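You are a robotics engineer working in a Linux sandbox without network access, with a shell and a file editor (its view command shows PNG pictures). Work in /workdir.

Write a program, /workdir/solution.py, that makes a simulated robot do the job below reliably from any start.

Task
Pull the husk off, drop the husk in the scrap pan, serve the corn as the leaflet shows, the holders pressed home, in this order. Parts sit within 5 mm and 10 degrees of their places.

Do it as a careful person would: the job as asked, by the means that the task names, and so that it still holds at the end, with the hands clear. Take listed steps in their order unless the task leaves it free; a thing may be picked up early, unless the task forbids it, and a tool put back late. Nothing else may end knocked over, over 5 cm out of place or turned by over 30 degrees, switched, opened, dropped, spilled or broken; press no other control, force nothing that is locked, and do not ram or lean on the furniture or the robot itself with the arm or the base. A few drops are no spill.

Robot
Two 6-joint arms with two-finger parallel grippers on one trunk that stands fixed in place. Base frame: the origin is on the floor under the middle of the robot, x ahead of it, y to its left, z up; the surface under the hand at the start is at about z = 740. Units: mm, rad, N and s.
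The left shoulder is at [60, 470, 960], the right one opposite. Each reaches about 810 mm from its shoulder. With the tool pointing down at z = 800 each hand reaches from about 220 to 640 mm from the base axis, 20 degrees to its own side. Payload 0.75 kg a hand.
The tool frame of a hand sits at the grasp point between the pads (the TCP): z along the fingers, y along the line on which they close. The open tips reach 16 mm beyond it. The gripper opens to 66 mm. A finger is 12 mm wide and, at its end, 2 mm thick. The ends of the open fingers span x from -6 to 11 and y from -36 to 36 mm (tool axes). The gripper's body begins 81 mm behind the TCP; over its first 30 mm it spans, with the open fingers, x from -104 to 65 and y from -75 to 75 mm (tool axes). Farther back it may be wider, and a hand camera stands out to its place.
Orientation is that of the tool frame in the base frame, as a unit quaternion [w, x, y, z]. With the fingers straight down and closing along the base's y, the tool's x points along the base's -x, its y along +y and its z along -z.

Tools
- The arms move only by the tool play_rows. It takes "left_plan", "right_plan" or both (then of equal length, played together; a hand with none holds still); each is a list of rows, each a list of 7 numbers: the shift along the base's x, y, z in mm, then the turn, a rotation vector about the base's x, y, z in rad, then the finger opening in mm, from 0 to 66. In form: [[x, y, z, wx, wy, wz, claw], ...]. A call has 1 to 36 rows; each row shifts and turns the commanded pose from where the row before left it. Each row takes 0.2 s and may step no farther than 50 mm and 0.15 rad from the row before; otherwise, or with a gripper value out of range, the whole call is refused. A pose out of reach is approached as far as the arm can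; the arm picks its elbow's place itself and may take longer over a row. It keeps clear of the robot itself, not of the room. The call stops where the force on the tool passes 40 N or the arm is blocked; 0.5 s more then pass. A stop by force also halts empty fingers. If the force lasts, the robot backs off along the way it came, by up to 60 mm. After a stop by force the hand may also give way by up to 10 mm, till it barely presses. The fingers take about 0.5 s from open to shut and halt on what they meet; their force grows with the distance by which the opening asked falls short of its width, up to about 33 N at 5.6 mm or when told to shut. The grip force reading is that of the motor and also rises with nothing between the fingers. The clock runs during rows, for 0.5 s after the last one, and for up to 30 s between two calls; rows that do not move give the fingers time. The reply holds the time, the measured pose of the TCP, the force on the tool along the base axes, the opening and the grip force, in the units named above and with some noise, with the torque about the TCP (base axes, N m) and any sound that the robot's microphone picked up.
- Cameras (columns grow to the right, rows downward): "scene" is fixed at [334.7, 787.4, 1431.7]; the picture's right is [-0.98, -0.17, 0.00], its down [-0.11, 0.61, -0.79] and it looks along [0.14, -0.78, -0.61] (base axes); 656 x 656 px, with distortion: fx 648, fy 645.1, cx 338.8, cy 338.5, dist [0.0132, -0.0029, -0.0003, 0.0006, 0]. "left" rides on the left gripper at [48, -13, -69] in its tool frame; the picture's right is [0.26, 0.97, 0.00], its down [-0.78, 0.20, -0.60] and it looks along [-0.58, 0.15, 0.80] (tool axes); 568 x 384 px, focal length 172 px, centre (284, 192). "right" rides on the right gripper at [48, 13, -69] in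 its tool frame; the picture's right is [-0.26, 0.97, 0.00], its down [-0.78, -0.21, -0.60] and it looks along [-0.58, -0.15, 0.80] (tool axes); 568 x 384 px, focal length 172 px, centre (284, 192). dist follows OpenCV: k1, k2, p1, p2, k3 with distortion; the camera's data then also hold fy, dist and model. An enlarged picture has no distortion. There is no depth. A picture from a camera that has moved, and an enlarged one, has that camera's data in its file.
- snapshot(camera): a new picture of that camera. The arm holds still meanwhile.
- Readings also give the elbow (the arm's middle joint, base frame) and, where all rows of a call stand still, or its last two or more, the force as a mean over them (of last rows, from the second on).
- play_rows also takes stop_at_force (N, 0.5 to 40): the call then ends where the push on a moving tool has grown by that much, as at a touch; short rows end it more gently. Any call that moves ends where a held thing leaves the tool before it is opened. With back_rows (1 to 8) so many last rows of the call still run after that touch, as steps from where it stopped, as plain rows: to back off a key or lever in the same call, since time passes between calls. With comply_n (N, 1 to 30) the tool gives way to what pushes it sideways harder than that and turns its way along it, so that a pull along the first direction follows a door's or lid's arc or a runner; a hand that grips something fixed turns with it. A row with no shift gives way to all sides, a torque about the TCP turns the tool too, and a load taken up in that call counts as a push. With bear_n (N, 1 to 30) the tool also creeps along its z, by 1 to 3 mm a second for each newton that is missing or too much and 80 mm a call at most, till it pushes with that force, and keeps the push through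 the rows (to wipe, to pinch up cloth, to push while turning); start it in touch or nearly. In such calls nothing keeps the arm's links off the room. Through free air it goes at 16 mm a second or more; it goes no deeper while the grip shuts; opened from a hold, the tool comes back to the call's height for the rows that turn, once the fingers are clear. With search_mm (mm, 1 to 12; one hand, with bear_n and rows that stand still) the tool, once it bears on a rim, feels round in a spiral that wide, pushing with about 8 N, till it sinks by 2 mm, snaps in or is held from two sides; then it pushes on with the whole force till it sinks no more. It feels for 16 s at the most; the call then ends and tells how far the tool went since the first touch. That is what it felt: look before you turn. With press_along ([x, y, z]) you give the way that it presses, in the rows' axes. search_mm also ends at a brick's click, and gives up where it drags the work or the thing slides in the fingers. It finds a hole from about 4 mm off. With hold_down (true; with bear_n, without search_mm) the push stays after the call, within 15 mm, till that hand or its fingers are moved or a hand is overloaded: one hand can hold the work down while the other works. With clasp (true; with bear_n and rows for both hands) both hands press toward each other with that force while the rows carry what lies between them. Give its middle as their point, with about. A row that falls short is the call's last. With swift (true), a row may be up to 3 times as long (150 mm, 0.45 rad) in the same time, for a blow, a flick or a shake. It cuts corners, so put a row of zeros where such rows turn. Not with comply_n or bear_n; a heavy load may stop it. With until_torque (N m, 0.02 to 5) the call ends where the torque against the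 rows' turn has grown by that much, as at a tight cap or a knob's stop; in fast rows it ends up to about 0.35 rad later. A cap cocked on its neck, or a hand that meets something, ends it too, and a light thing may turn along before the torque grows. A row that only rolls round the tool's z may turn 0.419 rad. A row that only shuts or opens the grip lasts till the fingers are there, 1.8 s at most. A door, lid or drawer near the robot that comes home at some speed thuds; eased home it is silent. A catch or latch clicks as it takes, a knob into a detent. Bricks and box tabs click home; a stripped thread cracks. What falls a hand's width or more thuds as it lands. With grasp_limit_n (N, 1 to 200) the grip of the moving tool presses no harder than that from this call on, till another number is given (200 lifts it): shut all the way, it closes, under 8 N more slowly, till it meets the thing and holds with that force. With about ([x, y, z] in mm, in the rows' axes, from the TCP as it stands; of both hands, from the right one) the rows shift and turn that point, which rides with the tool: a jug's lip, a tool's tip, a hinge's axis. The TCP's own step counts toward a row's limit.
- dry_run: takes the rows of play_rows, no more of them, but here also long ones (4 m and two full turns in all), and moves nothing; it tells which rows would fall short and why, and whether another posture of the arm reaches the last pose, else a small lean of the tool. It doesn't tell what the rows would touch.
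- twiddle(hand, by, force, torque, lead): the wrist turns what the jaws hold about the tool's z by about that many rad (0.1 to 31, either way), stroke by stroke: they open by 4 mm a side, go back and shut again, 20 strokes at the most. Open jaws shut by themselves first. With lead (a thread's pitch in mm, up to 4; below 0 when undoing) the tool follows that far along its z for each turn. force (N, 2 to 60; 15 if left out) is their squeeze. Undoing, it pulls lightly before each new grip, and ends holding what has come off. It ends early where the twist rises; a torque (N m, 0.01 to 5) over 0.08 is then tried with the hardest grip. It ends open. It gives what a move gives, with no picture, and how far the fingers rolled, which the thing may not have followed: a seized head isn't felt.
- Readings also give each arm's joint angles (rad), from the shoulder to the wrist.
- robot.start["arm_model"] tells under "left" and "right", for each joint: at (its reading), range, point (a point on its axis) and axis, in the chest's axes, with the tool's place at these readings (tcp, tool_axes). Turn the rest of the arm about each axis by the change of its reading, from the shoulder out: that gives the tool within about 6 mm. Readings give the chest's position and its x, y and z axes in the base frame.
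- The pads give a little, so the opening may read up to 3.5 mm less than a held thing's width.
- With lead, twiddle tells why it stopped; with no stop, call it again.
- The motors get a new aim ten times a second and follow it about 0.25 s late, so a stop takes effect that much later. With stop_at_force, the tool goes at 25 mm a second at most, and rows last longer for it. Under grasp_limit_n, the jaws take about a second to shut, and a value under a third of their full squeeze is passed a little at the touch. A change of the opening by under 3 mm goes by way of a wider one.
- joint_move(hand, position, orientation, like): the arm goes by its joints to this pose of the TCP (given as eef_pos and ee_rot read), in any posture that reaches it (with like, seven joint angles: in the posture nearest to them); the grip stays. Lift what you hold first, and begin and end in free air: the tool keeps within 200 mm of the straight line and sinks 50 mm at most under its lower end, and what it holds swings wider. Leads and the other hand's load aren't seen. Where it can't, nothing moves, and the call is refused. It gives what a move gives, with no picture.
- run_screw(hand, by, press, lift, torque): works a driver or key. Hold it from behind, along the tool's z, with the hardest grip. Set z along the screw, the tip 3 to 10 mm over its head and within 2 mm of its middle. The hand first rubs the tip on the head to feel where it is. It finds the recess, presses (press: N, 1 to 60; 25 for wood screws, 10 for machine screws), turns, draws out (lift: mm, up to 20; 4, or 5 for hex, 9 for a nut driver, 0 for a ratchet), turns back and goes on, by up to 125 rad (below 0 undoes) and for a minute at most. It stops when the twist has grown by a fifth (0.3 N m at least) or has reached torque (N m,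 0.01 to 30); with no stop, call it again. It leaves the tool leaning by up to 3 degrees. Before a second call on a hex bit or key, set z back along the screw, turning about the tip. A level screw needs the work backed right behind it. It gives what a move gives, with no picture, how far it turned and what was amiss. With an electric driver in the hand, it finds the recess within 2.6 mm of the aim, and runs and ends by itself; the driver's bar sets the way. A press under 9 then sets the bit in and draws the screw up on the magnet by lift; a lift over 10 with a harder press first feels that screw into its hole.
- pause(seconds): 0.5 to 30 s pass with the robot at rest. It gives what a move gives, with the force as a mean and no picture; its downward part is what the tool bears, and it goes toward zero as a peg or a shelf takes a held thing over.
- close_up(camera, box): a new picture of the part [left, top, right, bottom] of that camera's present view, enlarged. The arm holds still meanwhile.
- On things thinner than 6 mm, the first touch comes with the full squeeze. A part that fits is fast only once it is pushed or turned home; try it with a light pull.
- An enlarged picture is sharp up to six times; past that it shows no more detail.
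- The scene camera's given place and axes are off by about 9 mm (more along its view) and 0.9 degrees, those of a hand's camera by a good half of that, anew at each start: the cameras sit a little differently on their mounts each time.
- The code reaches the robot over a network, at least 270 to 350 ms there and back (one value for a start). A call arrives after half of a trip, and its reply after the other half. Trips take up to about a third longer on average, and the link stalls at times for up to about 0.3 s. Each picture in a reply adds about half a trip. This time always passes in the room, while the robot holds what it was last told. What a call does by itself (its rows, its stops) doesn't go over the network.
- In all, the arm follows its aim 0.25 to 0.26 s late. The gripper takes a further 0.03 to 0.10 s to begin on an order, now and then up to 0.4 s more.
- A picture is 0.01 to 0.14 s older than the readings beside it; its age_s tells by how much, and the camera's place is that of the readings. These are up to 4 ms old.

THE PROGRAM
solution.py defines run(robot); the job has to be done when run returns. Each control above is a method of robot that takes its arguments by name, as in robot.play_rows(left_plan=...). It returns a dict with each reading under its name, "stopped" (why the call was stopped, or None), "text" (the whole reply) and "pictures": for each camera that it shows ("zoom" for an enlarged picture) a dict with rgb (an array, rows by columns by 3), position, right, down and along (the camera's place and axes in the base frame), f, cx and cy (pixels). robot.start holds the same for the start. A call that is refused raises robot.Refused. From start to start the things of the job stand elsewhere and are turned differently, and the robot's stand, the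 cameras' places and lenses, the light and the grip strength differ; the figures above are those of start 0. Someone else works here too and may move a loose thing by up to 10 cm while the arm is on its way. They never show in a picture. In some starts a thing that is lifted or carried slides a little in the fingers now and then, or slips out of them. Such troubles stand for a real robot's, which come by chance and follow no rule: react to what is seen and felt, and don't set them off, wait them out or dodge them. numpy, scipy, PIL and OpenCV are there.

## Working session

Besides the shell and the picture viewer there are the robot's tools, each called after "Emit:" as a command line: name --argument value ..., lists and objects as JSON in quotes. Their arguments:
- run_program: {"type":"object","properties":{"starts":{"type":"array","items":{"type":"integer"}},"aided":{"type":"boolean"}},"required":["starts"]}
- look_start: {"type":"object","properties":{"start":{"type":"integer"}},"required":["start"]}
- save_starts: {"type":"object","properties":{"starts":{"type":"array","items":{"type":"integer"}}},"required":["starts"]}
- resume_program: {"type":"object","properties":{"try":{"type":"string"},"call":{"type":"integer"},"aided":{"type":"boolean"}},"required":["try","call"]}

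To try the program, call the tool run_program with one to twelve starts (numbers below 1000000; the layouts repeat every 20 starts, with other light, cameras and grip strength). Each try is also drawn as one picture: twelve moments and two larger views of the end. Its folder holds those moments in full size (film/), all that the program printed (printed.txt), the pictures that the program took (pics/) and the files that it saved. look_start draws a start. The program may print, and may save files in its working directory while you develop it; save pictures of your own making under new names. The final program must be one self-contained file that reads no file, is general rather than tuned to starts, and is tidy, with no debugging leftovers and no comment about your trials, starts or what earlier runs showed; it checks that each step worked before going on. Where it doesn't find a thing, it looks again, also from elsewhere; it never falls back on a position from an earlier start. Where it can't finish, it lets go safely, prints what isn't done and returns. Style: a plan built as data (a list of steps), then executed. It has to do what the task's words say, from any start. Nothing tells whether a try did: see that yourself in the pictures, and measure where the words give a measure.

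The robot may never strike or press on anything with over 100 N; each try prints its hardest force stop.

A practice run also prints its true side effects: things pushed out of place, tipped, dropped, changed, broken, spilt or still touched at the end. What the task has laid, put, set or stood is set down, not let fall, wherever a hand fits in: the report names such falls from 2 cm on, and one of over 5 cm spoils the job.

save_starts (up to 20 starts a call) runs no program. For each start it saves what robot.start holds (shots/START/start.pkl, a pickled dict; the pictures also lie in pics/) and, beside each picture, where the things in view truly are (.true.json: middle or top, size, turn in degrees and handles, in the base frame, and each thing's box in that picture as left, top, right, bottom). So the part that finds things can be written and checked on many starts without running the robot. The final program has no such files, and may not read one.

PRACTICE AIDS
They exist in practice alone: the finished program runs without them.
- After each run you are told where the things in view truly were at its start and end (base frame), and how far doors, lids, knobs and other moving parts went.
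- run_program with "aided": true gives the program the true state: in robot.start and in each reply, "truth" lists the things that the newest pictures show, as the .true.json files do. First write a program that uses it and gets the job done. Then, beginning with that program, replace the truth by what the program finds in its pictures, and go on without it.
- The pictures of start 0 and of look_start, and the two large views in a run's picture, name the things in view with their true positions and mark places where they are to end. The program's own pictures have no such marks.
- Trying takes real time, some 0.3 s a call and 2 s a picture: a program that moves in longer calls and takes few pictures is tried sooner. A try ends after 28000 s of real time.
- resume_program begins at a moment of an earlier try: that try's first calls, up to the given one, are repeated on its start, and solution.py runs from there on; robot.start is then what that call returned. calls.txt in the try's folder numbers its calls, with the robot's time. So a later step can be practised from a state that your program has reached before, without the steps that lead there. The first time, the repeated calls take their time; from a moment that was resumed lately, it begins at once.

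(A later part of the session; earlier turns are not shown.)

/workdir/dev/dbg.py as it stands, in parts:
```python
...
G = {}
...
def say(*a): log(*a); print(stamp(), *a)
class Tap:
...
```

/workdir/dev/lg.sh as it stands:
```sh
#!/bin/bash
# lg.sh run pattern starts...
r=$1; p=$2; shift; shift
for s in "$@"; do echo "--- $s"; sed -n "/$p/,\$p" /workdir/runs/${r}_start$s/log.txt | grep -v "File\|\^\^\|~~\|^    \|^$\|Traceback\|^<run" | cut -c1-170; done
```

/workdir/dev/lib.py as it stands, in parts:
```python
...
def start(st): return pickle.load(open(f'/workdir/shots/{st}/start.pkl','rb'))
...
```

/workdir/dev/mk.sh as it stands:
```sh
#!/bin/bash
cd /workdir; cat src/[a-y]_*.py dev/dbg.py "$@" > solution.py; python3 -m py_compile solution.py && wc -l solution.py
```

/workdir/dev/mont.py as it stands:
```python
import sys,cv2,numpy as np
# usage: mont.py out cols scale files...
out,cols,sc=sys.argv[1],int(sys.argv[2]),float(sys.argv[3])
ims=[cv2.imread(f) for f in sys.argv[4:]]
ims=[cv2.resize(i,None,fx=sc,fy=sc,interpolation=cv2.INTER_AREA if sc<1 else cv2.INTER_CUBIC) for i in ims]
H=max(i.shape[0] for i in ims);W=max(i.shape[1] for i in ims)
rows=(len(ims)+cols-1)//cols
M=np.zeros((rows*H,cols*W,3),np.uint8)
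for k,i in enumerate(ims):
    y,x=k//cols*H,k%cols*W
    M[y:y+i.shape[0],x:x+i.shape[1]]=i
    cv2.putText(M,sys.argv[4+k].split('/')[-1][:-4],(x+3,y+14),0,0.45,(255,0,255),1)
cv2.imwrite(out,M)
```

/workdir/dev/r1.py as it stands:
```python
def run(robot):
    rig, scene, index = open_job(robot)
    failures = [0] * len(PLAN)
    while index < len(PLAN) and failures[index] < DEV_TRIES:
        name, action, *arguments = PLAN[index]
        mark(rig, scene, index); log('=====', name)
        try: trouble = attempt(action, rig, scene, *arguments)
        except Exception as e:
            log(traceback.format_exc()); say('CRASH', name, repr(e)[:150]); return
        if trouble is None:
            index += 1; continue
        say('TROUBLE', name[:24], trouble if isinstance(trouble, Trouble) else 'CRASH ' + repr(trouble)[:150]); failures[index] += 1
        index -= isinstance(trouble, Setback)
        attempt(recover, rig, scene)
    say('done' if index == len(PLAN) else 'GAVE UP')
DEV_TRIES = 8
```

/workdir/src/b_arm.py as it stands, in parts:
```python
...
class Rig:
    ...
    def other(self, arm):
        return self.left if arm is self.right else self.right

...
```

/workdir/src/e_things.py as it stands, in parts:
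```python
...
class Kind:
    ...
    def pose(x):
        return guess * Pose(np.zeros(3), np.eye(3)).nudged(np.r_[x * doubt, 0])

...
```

```bash
cd /workdir; cat src/p_husk.py; cat src/f_scene.py
```

```text
# ---------------------------------------------------------------- the husk

BARE_END, PULL = -55, 135      # where the cob is held, along its axis, and how far the husk is drawn


def husk_grips(place):
    return lying_grips(place, (60, 52), 55)


def end_grips(at):
    """Grips from the side of the husk's mouth."""
    return lambda place: lying_grips(place, (228, 222, 217), at, back=45, up=10)


def bring_within_reach(rig, scene, ear):
    """The left hand draws the ear along its axis until the right one can get at the bare end, and the husk has room.

    Where no such move will do, it lifts the ear and lays it where one will."""
    left, right = rig.arms

    def workable(place):
        drawn = [aim(left.held, place.shifted(mm * place.R[:, 2] + 2 * UP), -left.pose.R[:, 2]) for mm in (0, 70, PULL)]
        return (scene.squeeze(left, drawn, left.width) < np.inf and
                all(choose_grip(scene, right, ear, end_grips(at), place) for at in (BARE_END, BARE_END + 12)))

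    for mm in range(0, 140, 10):
        if workable(ear.pose.shifted(-mm * ear.axis)):
            if mm:
                rig.move(left, left.pose.shifted(-mm * ear.axis), speed=40, free=False)
            ear.pose = left.pose * left.held
            return
    left.bound = False
    put_aside(rig, scene, left, vec(340, 240, 0), lambda place: 0 if place.R[1, 2] > 0.9 else np.inf)
    raise Trouble("the right hand could not reach the bare end of the cob")


def pull_husk(rig, scene):
    left, right = rig.arms
    empty_hand(rig, scene, left)
    ear = find(rig, scene, EAR)[0]
    take(rig, scene, left, ear, husk_grips)
    left.bound = True
    bring_within_reach(rig, scene, ear)
    take(rig, scene, right, ear, end_grips(BARE_END))
    right.bound = True
    if right.width > GRIPPED[COB][1]:
        raise Trouble("the right hand has caught the husk")
    rig.move(left, left.pose.shifted(PULL * ear.axis + 2 * UP), speed=45, free=False)
    check_hold(left, right)
    drawn = ((left.pose * left.held).p - (right.pose * right.held).p) @ ear.axis
    log("drawn", drawn)
    if drawn < PULL - 18:
        raise Trouble("the husk did not come off")
    left.thing, left.bound = Thing(HUSK, left.pose * left.held), False
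    right.thing = Thing(COB, right.pose * right.held)
    rig.move(right, right.pose.shifted(-4 * UP), speed=25, free=False)
    let_go(rig, scene, right, back=45, up=15)


def look_into_pan(rig, scene):
    """Puts the pan's place right, and returns whether the husk lies in it."""
    arm, known = rig.right, scene.pan
    rig.go(arm, viewpoint(arm, known.p + 30 * UP, 90, 20, 0, 300))
    for view in itertools.chain([rig.look(arm)], (view for view, _ in lookouts(rig, known.p))):
        pan = find_pan(view, known.p)
        if pan:
            scene.pan = pan
            log("pan", view.name[:4], pan.p - known.p, round(leaves_in_pan(view, pan), 2))
            return leaves_in_pan(view, pan) > 0.04
    raise Trouble("the pan was not found")


def drop_husk(rig, scene):
    left, right = rig.arms
    if not right.thing and look_into_pan(rig, scene) and not left.thing:
        scene.lost = [thing for thing in scene.lost if thing.kind is not HUSK]
        scene.things = [thing for thing in scene.things if thing.kind is not HUSK]
        return
    if not left.thing and not right.thing:
        husk = find(rig, scene, HUSK)[0]
        direct = choose_grip(scene, right, husk, end_grips(-10))
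        take(rig, scene, *((right, husk, end_grips(-10)) if direct else (left, husk, husk_grips)))
    if left.thing:
        hand_over(rig, scene, left, along(vec(380, 100, 850), level(85 * DEG)), UP, end_grips(-10))

    def in_pan():
        return aim(right.held, along(scene.pan.outer([-62, 0, 44]), scene.pan.R[:, 0]), UP)

    rig.go(right, in_pan().shifted(vec(-140, -40, 190)))
    pan = find_pan(rig.look(right), scene.pan.p)
    log("pan again", pan and pan.p - scene.pan.p)
    if pan and np.linalg.norm(pan.p - scene.pan.p) > 12:
        scene.pan = pan
    rig.go(right, in_pan().shifted(90 * UP))
    check_hold(right)
    rig.move(right, in_pan(), speed=80)
    husk = let_go(rig, scene, right, up=110)
    mislay(scene, husk)
    if not look_into_pan(rig, scene):
        raise Trouble("the husk is not seen in the pan")
    scene.lost.remove(husk)


# ---------------------------------------------------------------- what stands where

BOARD_TOP, BLOCK_TOP, PAN_FLOOR = TABLE + 12, TABLE + 36, TABLE + 4
BOARD_HALF, BLOCK_HALF, TRAY_HALF = vec(150, 137, 12), vec(45, 90, 36), vec(60, 135, 12)
PEG_ROWS = vec(-74, 2)      # along the y of the cobs' board
ROOM = 8.0      # mm that the hands like to keep from what they pass


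class Thing:
    """A round thing."""

    def __init__(self, kind, pose):
        self.kind, self.pose = kind, pose
        self.placed = False     # it has come to its place
        self.doubted = False    # it may have been pushed since it was seen
        self.holders = {}       # of a cob: those that stick in it, by the side
        self.presses = 0        # how often they have been pressed in; twice for a press in which both snapped

    def seen_from(self, frame):
        return Thing(self.kind, frame.inverse() * self.pose)

    @property
    def axis(self):
        return self.pose.R[:, 2]

    @property
    def upright(self):
        return self.axis[2] > 0.9

    def distance(self, points):
        x, y, z = np.moveaxis(self.pose.inner(points), -1, 0)
        half = vec(self.kind.radius, np.ptp(self.kind.ends) / 2)
        return box_distance(np.stack([np.hypot(x, y), z - self.kind.ends.mean()], -1), half)

    def surroundings(self):
        """The corners of a box round it, with some room."""
        return self.pose.outer([(x, y, z) for x in (-1, 1) for y in (-1, 1) for z in self.kind.ends + [-9, 9]]
                               * vec(self.kind.radius + 9, self.kind.radius + 9, 1))


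def hand_points(width):
    """Points all over the side of the hand that faces the work, in the tool's frame."""
    points = []
    for z in np.r_[np.arange(-58, TIP_Z, 4.5), TIP_Z]:
        back, front, thick = (np.interp(z, FINGER_SECTIONS[:, 0], FINGER_SECTIONS[:, k]) for k in (1, 2, 3))
        points += [(x, s * (width / 2 * GAP_PER_WIDTH + t), z)
                   for x in np.linspace(back, front, 3) for t in (0, thick) for s in (-1, 1)]
    for a, b, half in (((-25, -81), (25, -81), 75), ((-25, -81), (-102, -96), 25), ((-102, -96), (-111, -117), 25),
                       ((-111, -117), (-45, -210), 35), ((40, -70), (65, -78), 35), ((65, -78), (45, -210), 35)):
        points += [(x, y, z) for x, z in np.linspace(a, b, 8) for y in np.linspace(-half, half, half // 6)]
    return np.array(points)


class Scene:
    """What is known of the table: the frames of the dishes and boards, and the things that no hand holds."""

    def __init__(self):
        self.server = self.server_found = self.pan = None
        self.board = self.tray = self.block = None      # the cobs' board, the holders' board and the block on it
        self.things = []
        self.served = []    # the cobs in their grooves
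        self.lost = []      # things that are not where they were

    def loose(self, kind):
        return [thing for thing in self.things if thing.kind is kind and not thing.placed]

    def groove(self, number):
        return along(self.server.outer([GROOVES[number], 0, COB_AXIS_Z]), self.server.R[:, 1])

    def ring(self):
        return along(self.server.outer([RING_X, 0, PLATE_Z + CROCK_HALF]), UP)

    def move_server(self, pose):
        for thing in self.things:
            if thing.placed:
                thing.pose = pose * self.server.inverse() * thing.pose
        self.server = pose

    def boxes(self):
        """The pan and the boards: frame, half sizes and the height at which things rest on them."""
        boxes = ((self.pan, PAN_HALF, PAN_FLOOR), (self.block, BLOCK_HALF, BLOCK_TOP),
                 (self.tray, TRAY_HALF, BOARD_TOP), (self.board, BOARD_HALF, BOARD_TOP))
        return [box for box in boxes if box[0]]

    def support(self, points):
        """The heights of what lies under these points."""
        heights = [TABLE + server_height(*self.server.inner(points).T[:2])]
        heights += [top * np.all(np.abs(frame.inner(points)[:, :2]) < half[:2], 1) for frame, half, top in self.boxes()]
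        return np.max(heights, 0)

    def at_rest(self, kind, pose):
        """The pose of the standing crock, or of a lying thing, once it is level and on what is under it."""
        if kind is CROCK and pose.R[2, 2] > 0.7:
            return along(vec(*pose.p[:2], self.support(pose.p[None])[0] + CROCK_HALF), UP)
        height = self.support(pose.outer(np.outer(0.8 * np.linspace(*kind.ends, 9), UP))).max() + kind.rest
        return along(vec(*pose.p[:2], height), pose.R[:, 2] * [1, 1, 0])

    def distances(self, points, but=()):
        """How near these points come to the table, the server, and each box and thing."""
        x, y, z = self.server.inner(points).T
        found = [z, np.maximum(np.maximum(np.abs(x) - PLATE_X, np.abs(y) - PLATE_Y), z - server_height(x, y))]
        found += [box_distance(frame.inner(points), half) for frame, half, _ in self.boxes()]
        found += [thing.distance(points) for thing in self.things if thing not in but]
        return np.array([d.min() for d in found])

    def squeeze(self, arm, poses, width, but=(), cargo=np.zeros((0, 3))):
        """How tight it is for a hand in these poses: 0 with room to spare, infinite if it can't be there."""
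        if any(arm.solve(pose) is None for pose in poses):
            return np.inf
        points = np.vstack([hand_points(width), cargo])
        gaps = self.distances(np.vstack([pose.outer(points) for pose in poses]), but)
        return np.inf if gaps.min() < -0.5 else (np.maximum(ROOM - gaps, 0) ** 2).sum()


def roomiest(options, squeeze):
    """The option with the least squeeze, earlier ones being favoured; None if none will do."""
    costs = [squeeze(option) + 0.7 * rank for rank, option in enumerate(options)]
    return options[np.argmin(costs)] if costs and min(costs) < np.inf else None
```

```bash
cd /workdir; cat > dev/inj.py <<'E'

# ---- fault injection (development only): opens the fingers during a lift or a carry
INJ = dict(p=dict(cob=0.3, holder=0.14, husk=0.4, crock=0.55), most=5, n=0, state={})
_get = Tap.__getattr__
def _getattr(s, n):
    f = _get(s, n)
    if n != 'play_rows': return f
    def g(**k):
        rig = G.get('rig')
        if 'rng' not in INJ: INJ['rng'] = np.random.default_rng(int(abs(np.sum(s.start['left_eef_pos'])) * 10) + int(s.start['clock']) + SEED)
        rng = INJ['rng']
        for arm in rig.arms if rig else ():
            rows = k.get(arm.side + '_plan'); st = INJ['state'].get(arm.side)
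            if not arm.thing: INJ['state'].pop(arm.side, None); continue
            if not rows or arm.bound or arm.thing is rig.other(arm).thing or arm.thing.kind.name not in INJ['p']: continue
            if st is None or st['thing'] is not arm.thing:
                hit = rng.random() < INJ['p'][arm.thing.kind.name] and INJ['n'] < INJ['most'] and arm.pose.p[2] < 835
                st = INJ['state'][arm.side] = dict(thing=arm.thing, left=(30 if rng.random() < 0.7 else rng.uniform(30, 200)) if hit else np.inf)
            for i, r in enumerate(rows):
                st['left'] -= np.linalg.norm(r[:3])
                if st['left'] < 0:
                    st['left'] = np.inf; INJ['n'] += 1
                    f(**{key: v[:i + 1] for key, v in k.items()})
                    out = f(**{arm.side + '_plan': [[0.0] * 6 + [min(66.0, arm.width + 14)]] * 2})
                    say('INJECT drop', arm.side, arm.thing.kind.name, np.array(out[arm.side + '_eef_pos']))
                    out = dict(f(**{arm.side + '_plan': [[0.0] * 6 + [0.0]] * 2}))
                    out['stopped'] = 'the held thing left the tool'
                    return out
        return f(**k)
    return g
Tap.__getattr__ = _getattr
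SEED = 0
E
dev/mk.sh dev/inj.py dev/r1.py
```

```text
2769 solution.py
```

Emit:
run_program --starts '[137,140,141,142,143,144]' --aided true

```text
start 137: the program ran to its end; ended at 1049 s after 597 calls; force stops 0; side effects: none; picture: runs/039_start137/film.png
truly, at the start (base frame, mm): husk middle [330.0, 315.0, 778.0], turned -91.0 degrees; scrap pan inside top [535.0, -285.0, 744.0], turned 88.0 degrees; corn server middle [449.0, -27.0, 749.0], turned -87.0 degrees; trimmed cob middle [330.0, 248.0, 778.0], turned 91.0 degrees; trimmed cob middle [407.0, 257.0, 774.0], turned -95.0 degrees; trimmed cob middle [484.0, 257.0, 774.0], turned -95.0 degrees; trimmed cob middle [561.0, 257.0, 774.0], turned -96.0 degrees; butter crock middle [365.0, -388.0, 770.0], turned -90.0 degrees; corn holder middle [341.0, -185.0, 786.0], turned -90.0 degrees; corn holder middle [341.0, -231.0, 786.0], turned -90.0 degrees; corn holder middle [341.0, -277.0, 786.0], turned -90.0 degrees; corn holder middle [341.0, -323.0, 786.0], turned -90.0 degrees; corn holder middle [389.0, -185.0, 786.0], turned -90.0 degrees; corn holder middle [389.0, -231.0, 786.0], turned -90.0 degrees; corn holder middle [389.0, -277.0, 786.0], turned -90.0 degrees; corn holder middle [389.0, -323.0, 786.0], turned -90.0 degrees
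truly, at the end (base frame, mm): husk middle [531.0, -277.0, 771.0], turned 179.0 degrees; scrap pan inside top [535.0, -285.0, 744.0], turned 88.0 degrees; corn server middle [444.0, 12.0, 749.0], turned -88.0 degrees; trimmed cob middle [318.0, 9.0, 770.0], turned 2.0 degrees; trimmed cob middle [382.0, 10.0, 770.0], turned 2.0 degrees; trimmed cob middle [447.0, 11.0, 770.0], turned 3.0 degrees; trimmed cob middle [512.0, 14.0, 770.0], turned -106.0 degrees; butter crock middle [578.0, 14.0, 766.0], turned -5.0 degrees; corn holder middle [320.0, -76.0, 770.0], turned -178.0 degrees; corn holder middle [385.0, -75.0, 770.0], turned -178.0 degrees; corn holder middle [451.0, -74.0, 770.0], turned -177.0 degrees; corn holder middle [515.0, -71.0, 770.0], turned -178.0 degrees; corn holder middle [315.0, 94.0, 770.0], turned -177.0 degrees; corn holder middle [379.0, 95.0, 770.0], turned 2.0 degrees; corn holder middle [443.0, 96.0, 770.0], turned -175.0 degrees; corn holder middle [510.0, 99.0, 770.0], turned -178.0 degrees
[125s #58] INJECT drop left husk [342.4 447.7 849.5]
[127s #59] TROUBLE drop the husk in the scr a move was cut short: the held thing left the tool
[157s #81] INJECT drop left husk [401.5 459.9 879.5]
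[158s #82] TROUBLE drop the husk in the scr a move was cut short: the held thing left the tool
[407s #228] INJECT drop left cob [406.  250.3 803.3]
[408s #229] TROUBLE lay cob 2 in its groove a move was cut short: the held thing left the tool
[442s #250] INJECT drop left cob [415.7 245.9 812.2]
[444s #251] TROUBLE lay cob 2 in its groove a move was cut short: the held thing left the tool
[506s #294] INJECT drop right holder [ 420.4 -147.2  898.1]
[508s #295] TROUBLE press the holders of cob a move was cut short: the held thing left the tool
[1049s #597] done

start 140: the program ran to its end; ended at 951 s after 512 calls; force stops 0; side effects: none; picture: runs/039_start140/film.png
truly, at the start (base frame, mm): husk middle [330.0, 315.0, 778.0], turned -91.0 degrees; scrap pan inside top [529.0, -292.0, 744.0], turned 90.0 degrees; corn server middle [456.0, -31.0, 749.0], turned -87.0 degrees; trimmed cob middle [330.0, 248.0, 778.0], turned 91.0 degrees; trimmed cob middle [407.0, 257.0, 774.0], turned -95.0 degrees; trimmed cob middle [484.0, 257.0, 774.0], turned -95.0 degrees; trimmed cob middle [561.0, 257.0, 774.0], turned -96.0 degrees; butter crock middle [373.0, -386.0, 770.0], turned -94.0 degrees; corn holder middle [364.0, -182.0, 786.0], turned -94.0 degrees; corn holder middle [360.0, -228.0, 786.0], turned -94.0 degrees; corn holder middle [357.0, -274.0, 786.0], turned -94.0 degrees; corn holder middle [354.0, -319.0, 786.0], turned -94.0 degrees; corn holder middle [412.0, -185.0, 786.0], turned -94.0 degrees; corn holder middle [408.0, -231.0, 786.0], turned -94.0 degrees; corn holder middle [405.0, -277.0, 786.0], turned -94.0 degrees; corn holder middle [402.0, -323.0, 786.0], turned -94.0 degrees
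truly, at the end (base frame, mm): husk middle [530.0, -293.0, 771.0], turned 4.0 degrees; scrap pan inside top [529.0, -292.0, 744.0], turned 90.0 degrees; corn server middle [440.0, 2.0, 749.0], turned -88.0 degrees; trimmed cob middle [314.0, -3.0, 770.0], turned 3.0 degrees; trimmed cob middle [377.0, -1.0, 770.0], turned 2.0 degrees; trimmed cob middle [441.0, 3.0, 770.0], turned 2.0 degrees; trimmed cob middle [506.0, 4.0, 770.0], turned 3.0 degrees; butter crock middle [574.0, 8.0, 766.0], turned -133.0 degrees; corn holder middle [318.0, -88.0, 770.0], turned -177.0 degrees; corn holder middle [380.0, -86.0, 770.0], turned -178.0 degrees; corn holder middle [445.0, -82.0, 770.0], turned -178.0 degrees; corn holder middle [511.0, -80.0, 770.0], turned -177.0 degrees; corn holder middle [309.0, 82.0, 770.0], turned -174.0 degrees; corn holder middle [374.0, 84.0, 770.0], turned -7.0 degrees; corn holder middle [438.0, 88.0, 770.0], turned -173.0 degrees; corn holder middle [501.0, 89.0, 770.0], turned -17.0 degrees
[344s #174] INJECT drop left cob [403.6 230.3 883.7]
[346s #175] TROUBLE lay cob 2 in its groove a move was cut short: the held thing left the tool
[837s #460] INJECT drop right crock [ 373.4 -388.1  813.4]
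[838s #461] TROUBLE set the butter crock in  a move was cut short: the held thing left the tool
[874s #476] TROUBLE set the butter crock in  the crock is not where it was
[951s #512] done

start 141: the program ran to its end; ended at 243 s after 126 calls; force stops 0; side effects: cob/husk is still touched; picture: runs/039_start141/film.png
truly, at the start (base frame, mm): husk middle [336.0, 329.0, 778.0], turned -96.0 degrees; scrap pan inside top [527.0, -286.0, 744.0], turned 80.0 degrees; corn server middle [455.0, 10.0, 749.0], turned -94.0 degrees; trimmed cob middle [330.0, 262.0, 778.0], turned 86.0 degrees; trimmed cob middle [408.0, 265.0, 774.0], turned -100.0 degrees; trimmed cob middle [484.0, 258.0, 774.0], turned -100.0 degrees; trimmed cob middle [561.0, 252.0, 774.0], turned -100.0 degrees; butter crock middle [354.0, -389.0, 770.0], turned -93.0 degrees; corn holder middle [341.0, -185.0, 786.0], turned -93.0 degrees; corn holder middle [339.0, -231.0, 786.0], turned -93.0 degrees; corn holder middle [336.0, -277.0, 786.0], turned -93.0 degrees; corn holder middle [334.0, -323.0, 786.0], turned -93.0 degrees; corn holder middle [389.0, -188.0, 786.0], turned -93.0 degrees; corn holder middle [387.0, -234.0, 786.0], turned -93.0 degrees; corn holder middle [384.0, -279.0, 786.0], turned -93.0 degrees; corn holder middle [382.0, -325.0, 786.0], turned -93.0 degrees
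truly, at the end (base frame, mm): husk middle [391.0, 181.0, 869.0], turned 83.0 degrees; corn server middle [455.0, 10.0, 749.0], turned -94.0 degrees; trimmed cob middle [329.0, 266.0, 774.0], turned -95.0 degrees; trimmed cob middle [408.0, 265.0, 774.0], turned -95.0 degrees; trimmed cob middle [484.0, 258.0, 774.0], turned -95.0 degrees; trimmed cob middle [561.0, 252.0, 774.0], turned -95.0 degrees; butter crock middle [354.0, -389.0, 770.0], turned -93.0 degrees; corn holder middle [341.0, -185.0, 786.0], turned -93.0 degrees; corn holder middle [339.0, -231.0, 786.0], turned -93.0 degrees; corn holder middle [336.0, -277.0, 786.0], turned -93.0 degrees; corn holder middle [334.0, -323.0, 786.0], turned -93.0 degrees; corn holder middle [389.0, -188.0, 786.0], turned -93.0 degrees; corn holder middle [387.0, -234.0, 786.0], turned -93.0 degrees; corn holder middle [384.0, -279.0, 786.0], turned -93.0 degrees; corn holder middle [382.0, -325.0, 786.0], turned -93.0 degrees; cob board middle [449.0, 299.0, 748.0], turned -95.0 degrees
[125s #55] INJECT drop left husk [342.7 455.3 840.4]
[126s #56] TROUBLE drop the husk in the scr a move was cut short: the held thing left the tool
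[162s #82] TROUBLE drop the husk in the scr the husk is not where it was
[175s #89] TROUBLE drop the husk in the scr the husk is not where it was
[188s #96] TROUBLE drop the husk in the scr the husk is not where it was
[201s #103] TROUBLE drop the husk in the scr the husk is not where it was
[213s #110] TROUBLE drop the husk in the scr the husk is not where it was
[226s #117] TROUBLE drop the husk in the scr the husk is not where it was
[239s #124] TROUBLE drop the husk in the scr the husk is not where it was
[243s #126] GAVE UP

start 142: the program ran to its end; ended at 979 s after 536 calls; force stops 0; side effects: none; picture: runs/039_start142/film.png
truly, at the start (base frame, mm): husk middle [330.0, 315.0, 778.0], turned -91.0 degrees; scrap pan inside top [524.0, -285.0, 744.0], turned 92.0 degrees; corn server middle [433.0, 5.0, 749.0], turned -88.0 degrees; trimmed cob middle [330.0, 248.0, 778.0], turned 91.0 degrees; trimmed cob middle [407.0, 257.0, 774.0], turned -95.0 degrees; trimmed cob middle [484.0, 257.0, 774.0], turned -95.0 degrees; trimmed cob middle [561.0, 257.0, 774.0], turned -96.0 degrees; butter crock middle [368.0, -376.0, 770.0], turned -89.0 degrees; corn holder middle [340.0, -173.0, 786.0], turned -89.0 degrees; corn holder middle [341.0, -219.0, 786.0], turned -89.0 degrees; corn holder middle [341.0, -265.0, 786.0], turned -89.0 degrees; corn holder middle [342.0, -311.0, 786.0], turned -89.0 degrees; corn holder middle [388.0, -172.0, 786.0], turned -89.0 degrees; corn holder middle [389.0, -218.0, 786.0], turned -89.0 degrees; corn holder middle [389.0, -264.0, 786.0], turned -89.0 degrees; corn holder middle [390.0, -310.0, 786.0], turned -89.0 degrees
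truly, at the end (base frame, mm): husk middle [523.0, -280.0, 771.0], turned 30.0 degrees; scrap pan inside top [524.0, -285.0, 744.0], turned 92.0 degrees; corn server middle [433.0, 5.0, 749.0], turned -88.0 degrees; trimmed cob middle [307.0, -1.0, 771.0], turned 3.0 degrees; trimmed cob middle [373.0, 1.0, 771.0], turned 2.0 degrees; trimmed cob middle [435.0, 5.0, 770.0], turned -111.0 degrees; trimmed cob middle [500.0, 7.0, 770.0], turned -105.0 degrees; butter crock middle [567.0, 12.0, 766.0], turned -63.0 degrees; corn holder middle [312.0, -87.0, 770.0], turned -177.0 degrees; corn holder middle [376.0, -84.0, 770.0], turned -178.0 degrees; corn holder middle [440.0, -80.0, 770.0], turned -177.0 degrees; corn holder middle [505.0, -78.0, 770.0], turned -177.0 degrees; corn holder middle [302.0, 84.0, 770.0], turned 2.0 degrees; corn holder middle [370.0, 86.0, 770.0], turned -177.0 degrees; corn holder middle [430.0, 90.0, 770.0], turned 3.0 degrees; corn holder middle [496.0, 92.0, 770.0], turned 6.0 degrees
[170s #78] INJECT drop left cob [329.1 245.4 805.1]
[172s #79] TROUBLE lay cob 1 in its groove a move was cut short: the held thing left the tool
[200s #96] INJECT drop left cob [328.5 222.3 805.9]
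[202s #97] TROUBLE lay cob 1 in its groove a move was cut short: the held thing left the tool
[228s #112] INJECT drop left cob [325.7 176.2 807.6]
[230s #113] TROUBLE lay cob 1 in its groove a move was cut short: the held thing left the tool
[256s #128] INJECT drop left cob [339.1 154.9 804.3]
[258s #129] TROUBLE lay cob 1 in its groove a move was cut short: the held thing left the tool
[292s #146] INJECT drop left cob [339.8 152.3 843.2]
[293s #147] TROUBLE lay cob 1 in its groove a move was cut short: the held thing left the tool
[979s #536] done

start 143: the program ran to its end; ended at 1004 s after 541 calls; force stops 0; side effects: none; picture: runs/039_start143/film.png
truly, at the start (base frame, mm): husk middle [330.0, 315.0, 778.0], turned -91.0 degrees; scrap pan inside top [530.0, -290.0, 744.0], turned 90.0 degrees; corn server middle [455.0, 18.0, 749.0], turned -100.0 degrees; trimmed cob middle [330.0, 248.0, 778.0], turned 91.0 degrees; trimmed cob middle [407.0, 257.0, 774.0], turned -95.0 degrees; trimmed cob middle [484.0, 257.0, 774.0], turned -95.0 degrees; trimmed cob middle [561.0, 257.0, 774.0], turned -96.0 degrees; butter crock middle [374.0, -391.0, 770.0], turned -94.0 degrees; corn holder middle [362.0, -187.0, 786.0], turned -94.0 degrees; corn holder middle [360.0, -233.0, 786.0], turned -94.0 degrees; corn holder middle [357.0, -278.0, 786.0], turned -94.0 degrees; corn holder middle [354.0, -324.0, 786.0], turned -94.0 degrees; corn holder middle [410.0, -190.0, 786.0], turned -94.0 degrees; corn holder middle [408.0, -236.0, 786.0], turned -94.0 degrees; corn holder middle [405.0, -281.0, 786.0], turned -94.0 degrees; corn holder middle [402.0, -327.0, 786.0], turned -94.0 degrees
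truly, at the end (base frame, mm): husk middle [531.0, -286.0, 770.0], turned 1.0 degrees; scrap pan inside top [530.0, -290.0, 744.0], turned 90.0 degrees; corn server middle [437.0, 27.0, 749.0], turned -98.0 degrees; trimmed cob middle [312.0, 43.0, 770.0], turned -125.0 degrees; trimmed cob middle [376.0, 36.0, 770.0], turned -8.0 degrees; trimmed cob middle [439.0, 27.0, 770.0], turned -8.0 degrees; trimmed cob middle [503.0, 19.0, 770.0], turned -8.0 degrees; butter crock middle [569.0, 11.0, 766.0], turned -75.0 degrees; corn holder middle [300.0, -42.0, 770.0], turned 172.0 degrees; corn holder middle [363.0, -48.0, 770.0], turned 171.0 degrees; corn holder middle [427.0, -57.0, 770.0], turned 172.0 degrees; corn holder middle [490.0, -66.0, 770.0], turned 171.0 degrees; corn holder middle [325.0, 127.0, 770.0], turned 173.0 degrees; corn holder middle [388.0, 121.0, 770.0], turned 172.0 degrees; corn holder middle [451.0, 111.0, 770.0], turned 173.0 degrees; corn holder middle [515.0, 103.0, 770.0], turned 172.0 degrees
[247s #116] INJECT drop right holder [ 419.5 -201.1  843.6]
[249s #117] TROUBLE press the holders of cob a move was cut short: the held thing left the tool
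[531s #278] INJECT drop left cob [481.3 222.4 806.9]
[533s #279] TROUBLE lay cob 3 in its groove a move was cut short: the held thing left the tool
[567s #298] INJECT drop left cob [485.1 192.9 885.6]
[568s #299] TROUBLE lay cob 3 in its groove a move was cut short: the held thing left the tool
[600s #317] INJECT drop left cob [476.4 190.5 803. ]
[602s #318] TROUBLE lay cob 3 in its groove a move was cut short: the held thing left the tool
[1004s #541] done

start 144: the program ran to its end; ended at 1034 s after 593 calls; force stops 0; side effects: none; picture: runs/039_start144/film.png
truly, at the start (base frame, mm): husk middle [326.0, 312.0, 778.0], turned -88.0 degrees; scrap pan inside top [521.0, -291.0, 744.0], turned 94.0 degrees; corn server middle [441.0, -19.0, 749.0], turned -82.0 degrees; trimmed cob middle [330.0, 245.0, 778.0], turned 94.0 degrees; trimmed cob middle [406.0, 258.0, 774.0], turned -92.0 degrees; trimmed cob middle [483.0, 262.0, 774.0], turned -92.0 degrees; trimmed cob middle [560.0, 266.0, 774.0], turned -93.0 degrees; butter crock middle [365.0, -388.0, 770.0], turned -90.0 degrees; corn holder middle [341.0, -185.0, 786.0], turned -90.0 degrees; corn holder middle [341.0, -231.0, 786.0], turned -90.0 degrees; corn holder middle [341.0, -277.0, 786.0], turned -90.0 degrees; corn holder middle [341.0, -323.0, 786.0], turned -90.0 degrees; corn holder middle [389.0, -185.0, 786.0], turned -90.0 degrees; corn holder middle [389.0, -231.0, 786.0], turned -90.0 degrees; corn holder middle [389.0, -277.0, 786.0], turned -90.0 degrees; corn holder middle [389.0, -323.0, 786.0], turned -90.0 degrees
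truly, at the end (base frame, mm): husk middle [517.0, -286.0, 771.0], turned 85.0 degrees; scrap pan inside top [521.0, -291.0, 744.0], turned 94.0 degrees; corn server middle [435.0, 1.0, 749.0], turned -82.0 degrees; trimmed cob middle [311.0, -16.0, 770.0], turned 8.0 degrees; trimmed cob middle [375.0, -8.0, 771.0], turned -171.0 degrees; trimmed cob middle [437.0, 0.0, 770.0], turned -109.0 degrees; trimmed cob middle [500.0, 11.0, 770.0], turned 8.0 degrees; butter crock middle [568.0, 21.0, 766.0], turned -65.0 degrees; corn holder middle [323.0, -100.0, 770.0], turned -172.0 degrees; corn holder middle [388.0, -92.0, 770.0], turned -171.0 degrees; corn holder middle [449.0, -84.0, 770.0], turned -172.0 degrees; corn holder middle [511.0, -73.0, 770.0], turned -173.0 degrees; corn holder middle [298.0, 68.0, 770.0], turned -12.0 degrees; corn holder middle [362.0, 76.0, 770.0], turned 8.0 degrees; corn holder middle [425.0, 85.0, 770.0], turned 7.0 degrees; corn holder middle [489.0, 95.0, 770.0], turned 82.0 degrees
[345s #183] INJECT drop left cob [404.5 243.9 802.4]
[346s #184] TROUBLE lay cob 2 in its groove a move was cut short: the held thing left the tool
[368s #199] INJECT drop left cob [391.  133.7 800.7]
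[370s #200] TROUBLE lay cob 2 in its groove a move was cut short: the held thing left the tool
[378s #205] TROUBLE lay cob 2 in its groove the cob slipped out of the left hand
[439s #240] TROUBLE lay cob 2 in its groove the cob does not lie in the middle of its groove
[452s #248] INJECT drop left cob [375.7 -13.6 799.8]
[453s #249] TROUBLE lay cob 2 in its groove a move was cut short: the held thing left the tool
[772s #441] INJECT drop left cob [556.1 251.2 806. ]
[774s #442] TROUBLE lay cob 4 in its groove a move was cut short: the held thing left the tool
[961s #554] INJECT drop right crock [ 359.5 -386.4  884.8]
[962s #555] TROUBLE set the butter crock in  a move was cut short: the held thing left the tool
[1033s #593] done
```

```bash
cd /workdir; dev/lg.sh 039 "INJECT" 141 | grep -v " down " | head -24; ls runs/039_start141/*.png | sed -n 18,32p | xargs -n1 basename | tr '\n' ' '; python3 dev/mont.py dev/m1.png 3 0.85 $(ls runs/039_start141/v0*.png | sed -n 19,27p)
```

```text
--- 141
[125s #55] INJECT drop left husk [342.7 455.3 840.4]
[126s #56] TROUBLE drop the husk in the scr a move was cut short: the held thing left the tool
[131s #59] ===== drop the husk in the scrap pan
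[132s #61] pan v018 [0. 0. 0.] 0.0
[138s #66] search husk v020 [(0.36), (0.27), (0.18), (0.16), (0.16), (0.26), (0.09), (0.14), (0.08), (0.2), (0.14), (0.06)]
[138s #67] confirm husk 0.34 [331.6 393.  778. ] [0.2 1.  0. ]
[138s #68] confirm husk 0.29 [221.7 293.  766. ] [0. 1. 0.]
[138s #68] search husk v019 [(0.44), (0.22), (0.27), (0.15), (0.18), (0.17), (0.11), (0.24), (0.17), (0.16), (0.14), (0.14)]
[138s #69] confirm husk 0.34 [331.6 393.2 778. ] [0.2 1.  0. ]
[138s #70] confirm husk 0.33 [220.8 224.4 766. ] [ 0.  1. -0.]
[138s #71] confirm husk 0.3 [221.2 452.6 766. ] [-0.  1.  0.]
[144s #74] search husk v027 [(0.37), (0.27), (0.12), (0.21), (0.21), (0.18), (0.12), (0.11), (0.14)]
[144s #75] confirm husk 0.41 [326.1 389.7 778. ] [ 0.2  1.  -0. ]
[150s #77] see husk v029 [(0.42), (0.61), (0.3)] [ 9.4  1.7 -0. ]
[155s #79] shut left husk 51.7 [-2.   0.4 -1.1]
[162s #82] see husk v030 [(0.2)] []
[162s #82] TROUBLE drop the husk in the scr the husk is not where it was
[165s #84] ===== drop the husk in the scrap pan
[169s #86] pan v031 [0. 0. 0.] 0.0
[175s #89] see husk v032 [(0.2)] []
[175s #89] TROUBLE drop the husk in the scr the husk is not where it was
[178s #91] ===== drop the husk in the scrap pan
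[182s #93] pan v033 [0. 0. 0.] 0.0
v017_right_look_into_pan.png v018_right_look_into_pan.png v019_left_candidates.png v020_left_candidates.png v021_left_confirm.png v022_left_confirm.png v023_left_confirm.png v024_left_confirm.png v025_left_confirm.png v026_left_candidates.png v027_left_candidates.png v028_left_confirm.png v029_left_see.png v030_right_see.png v031_right_look_into_pan.png 
```

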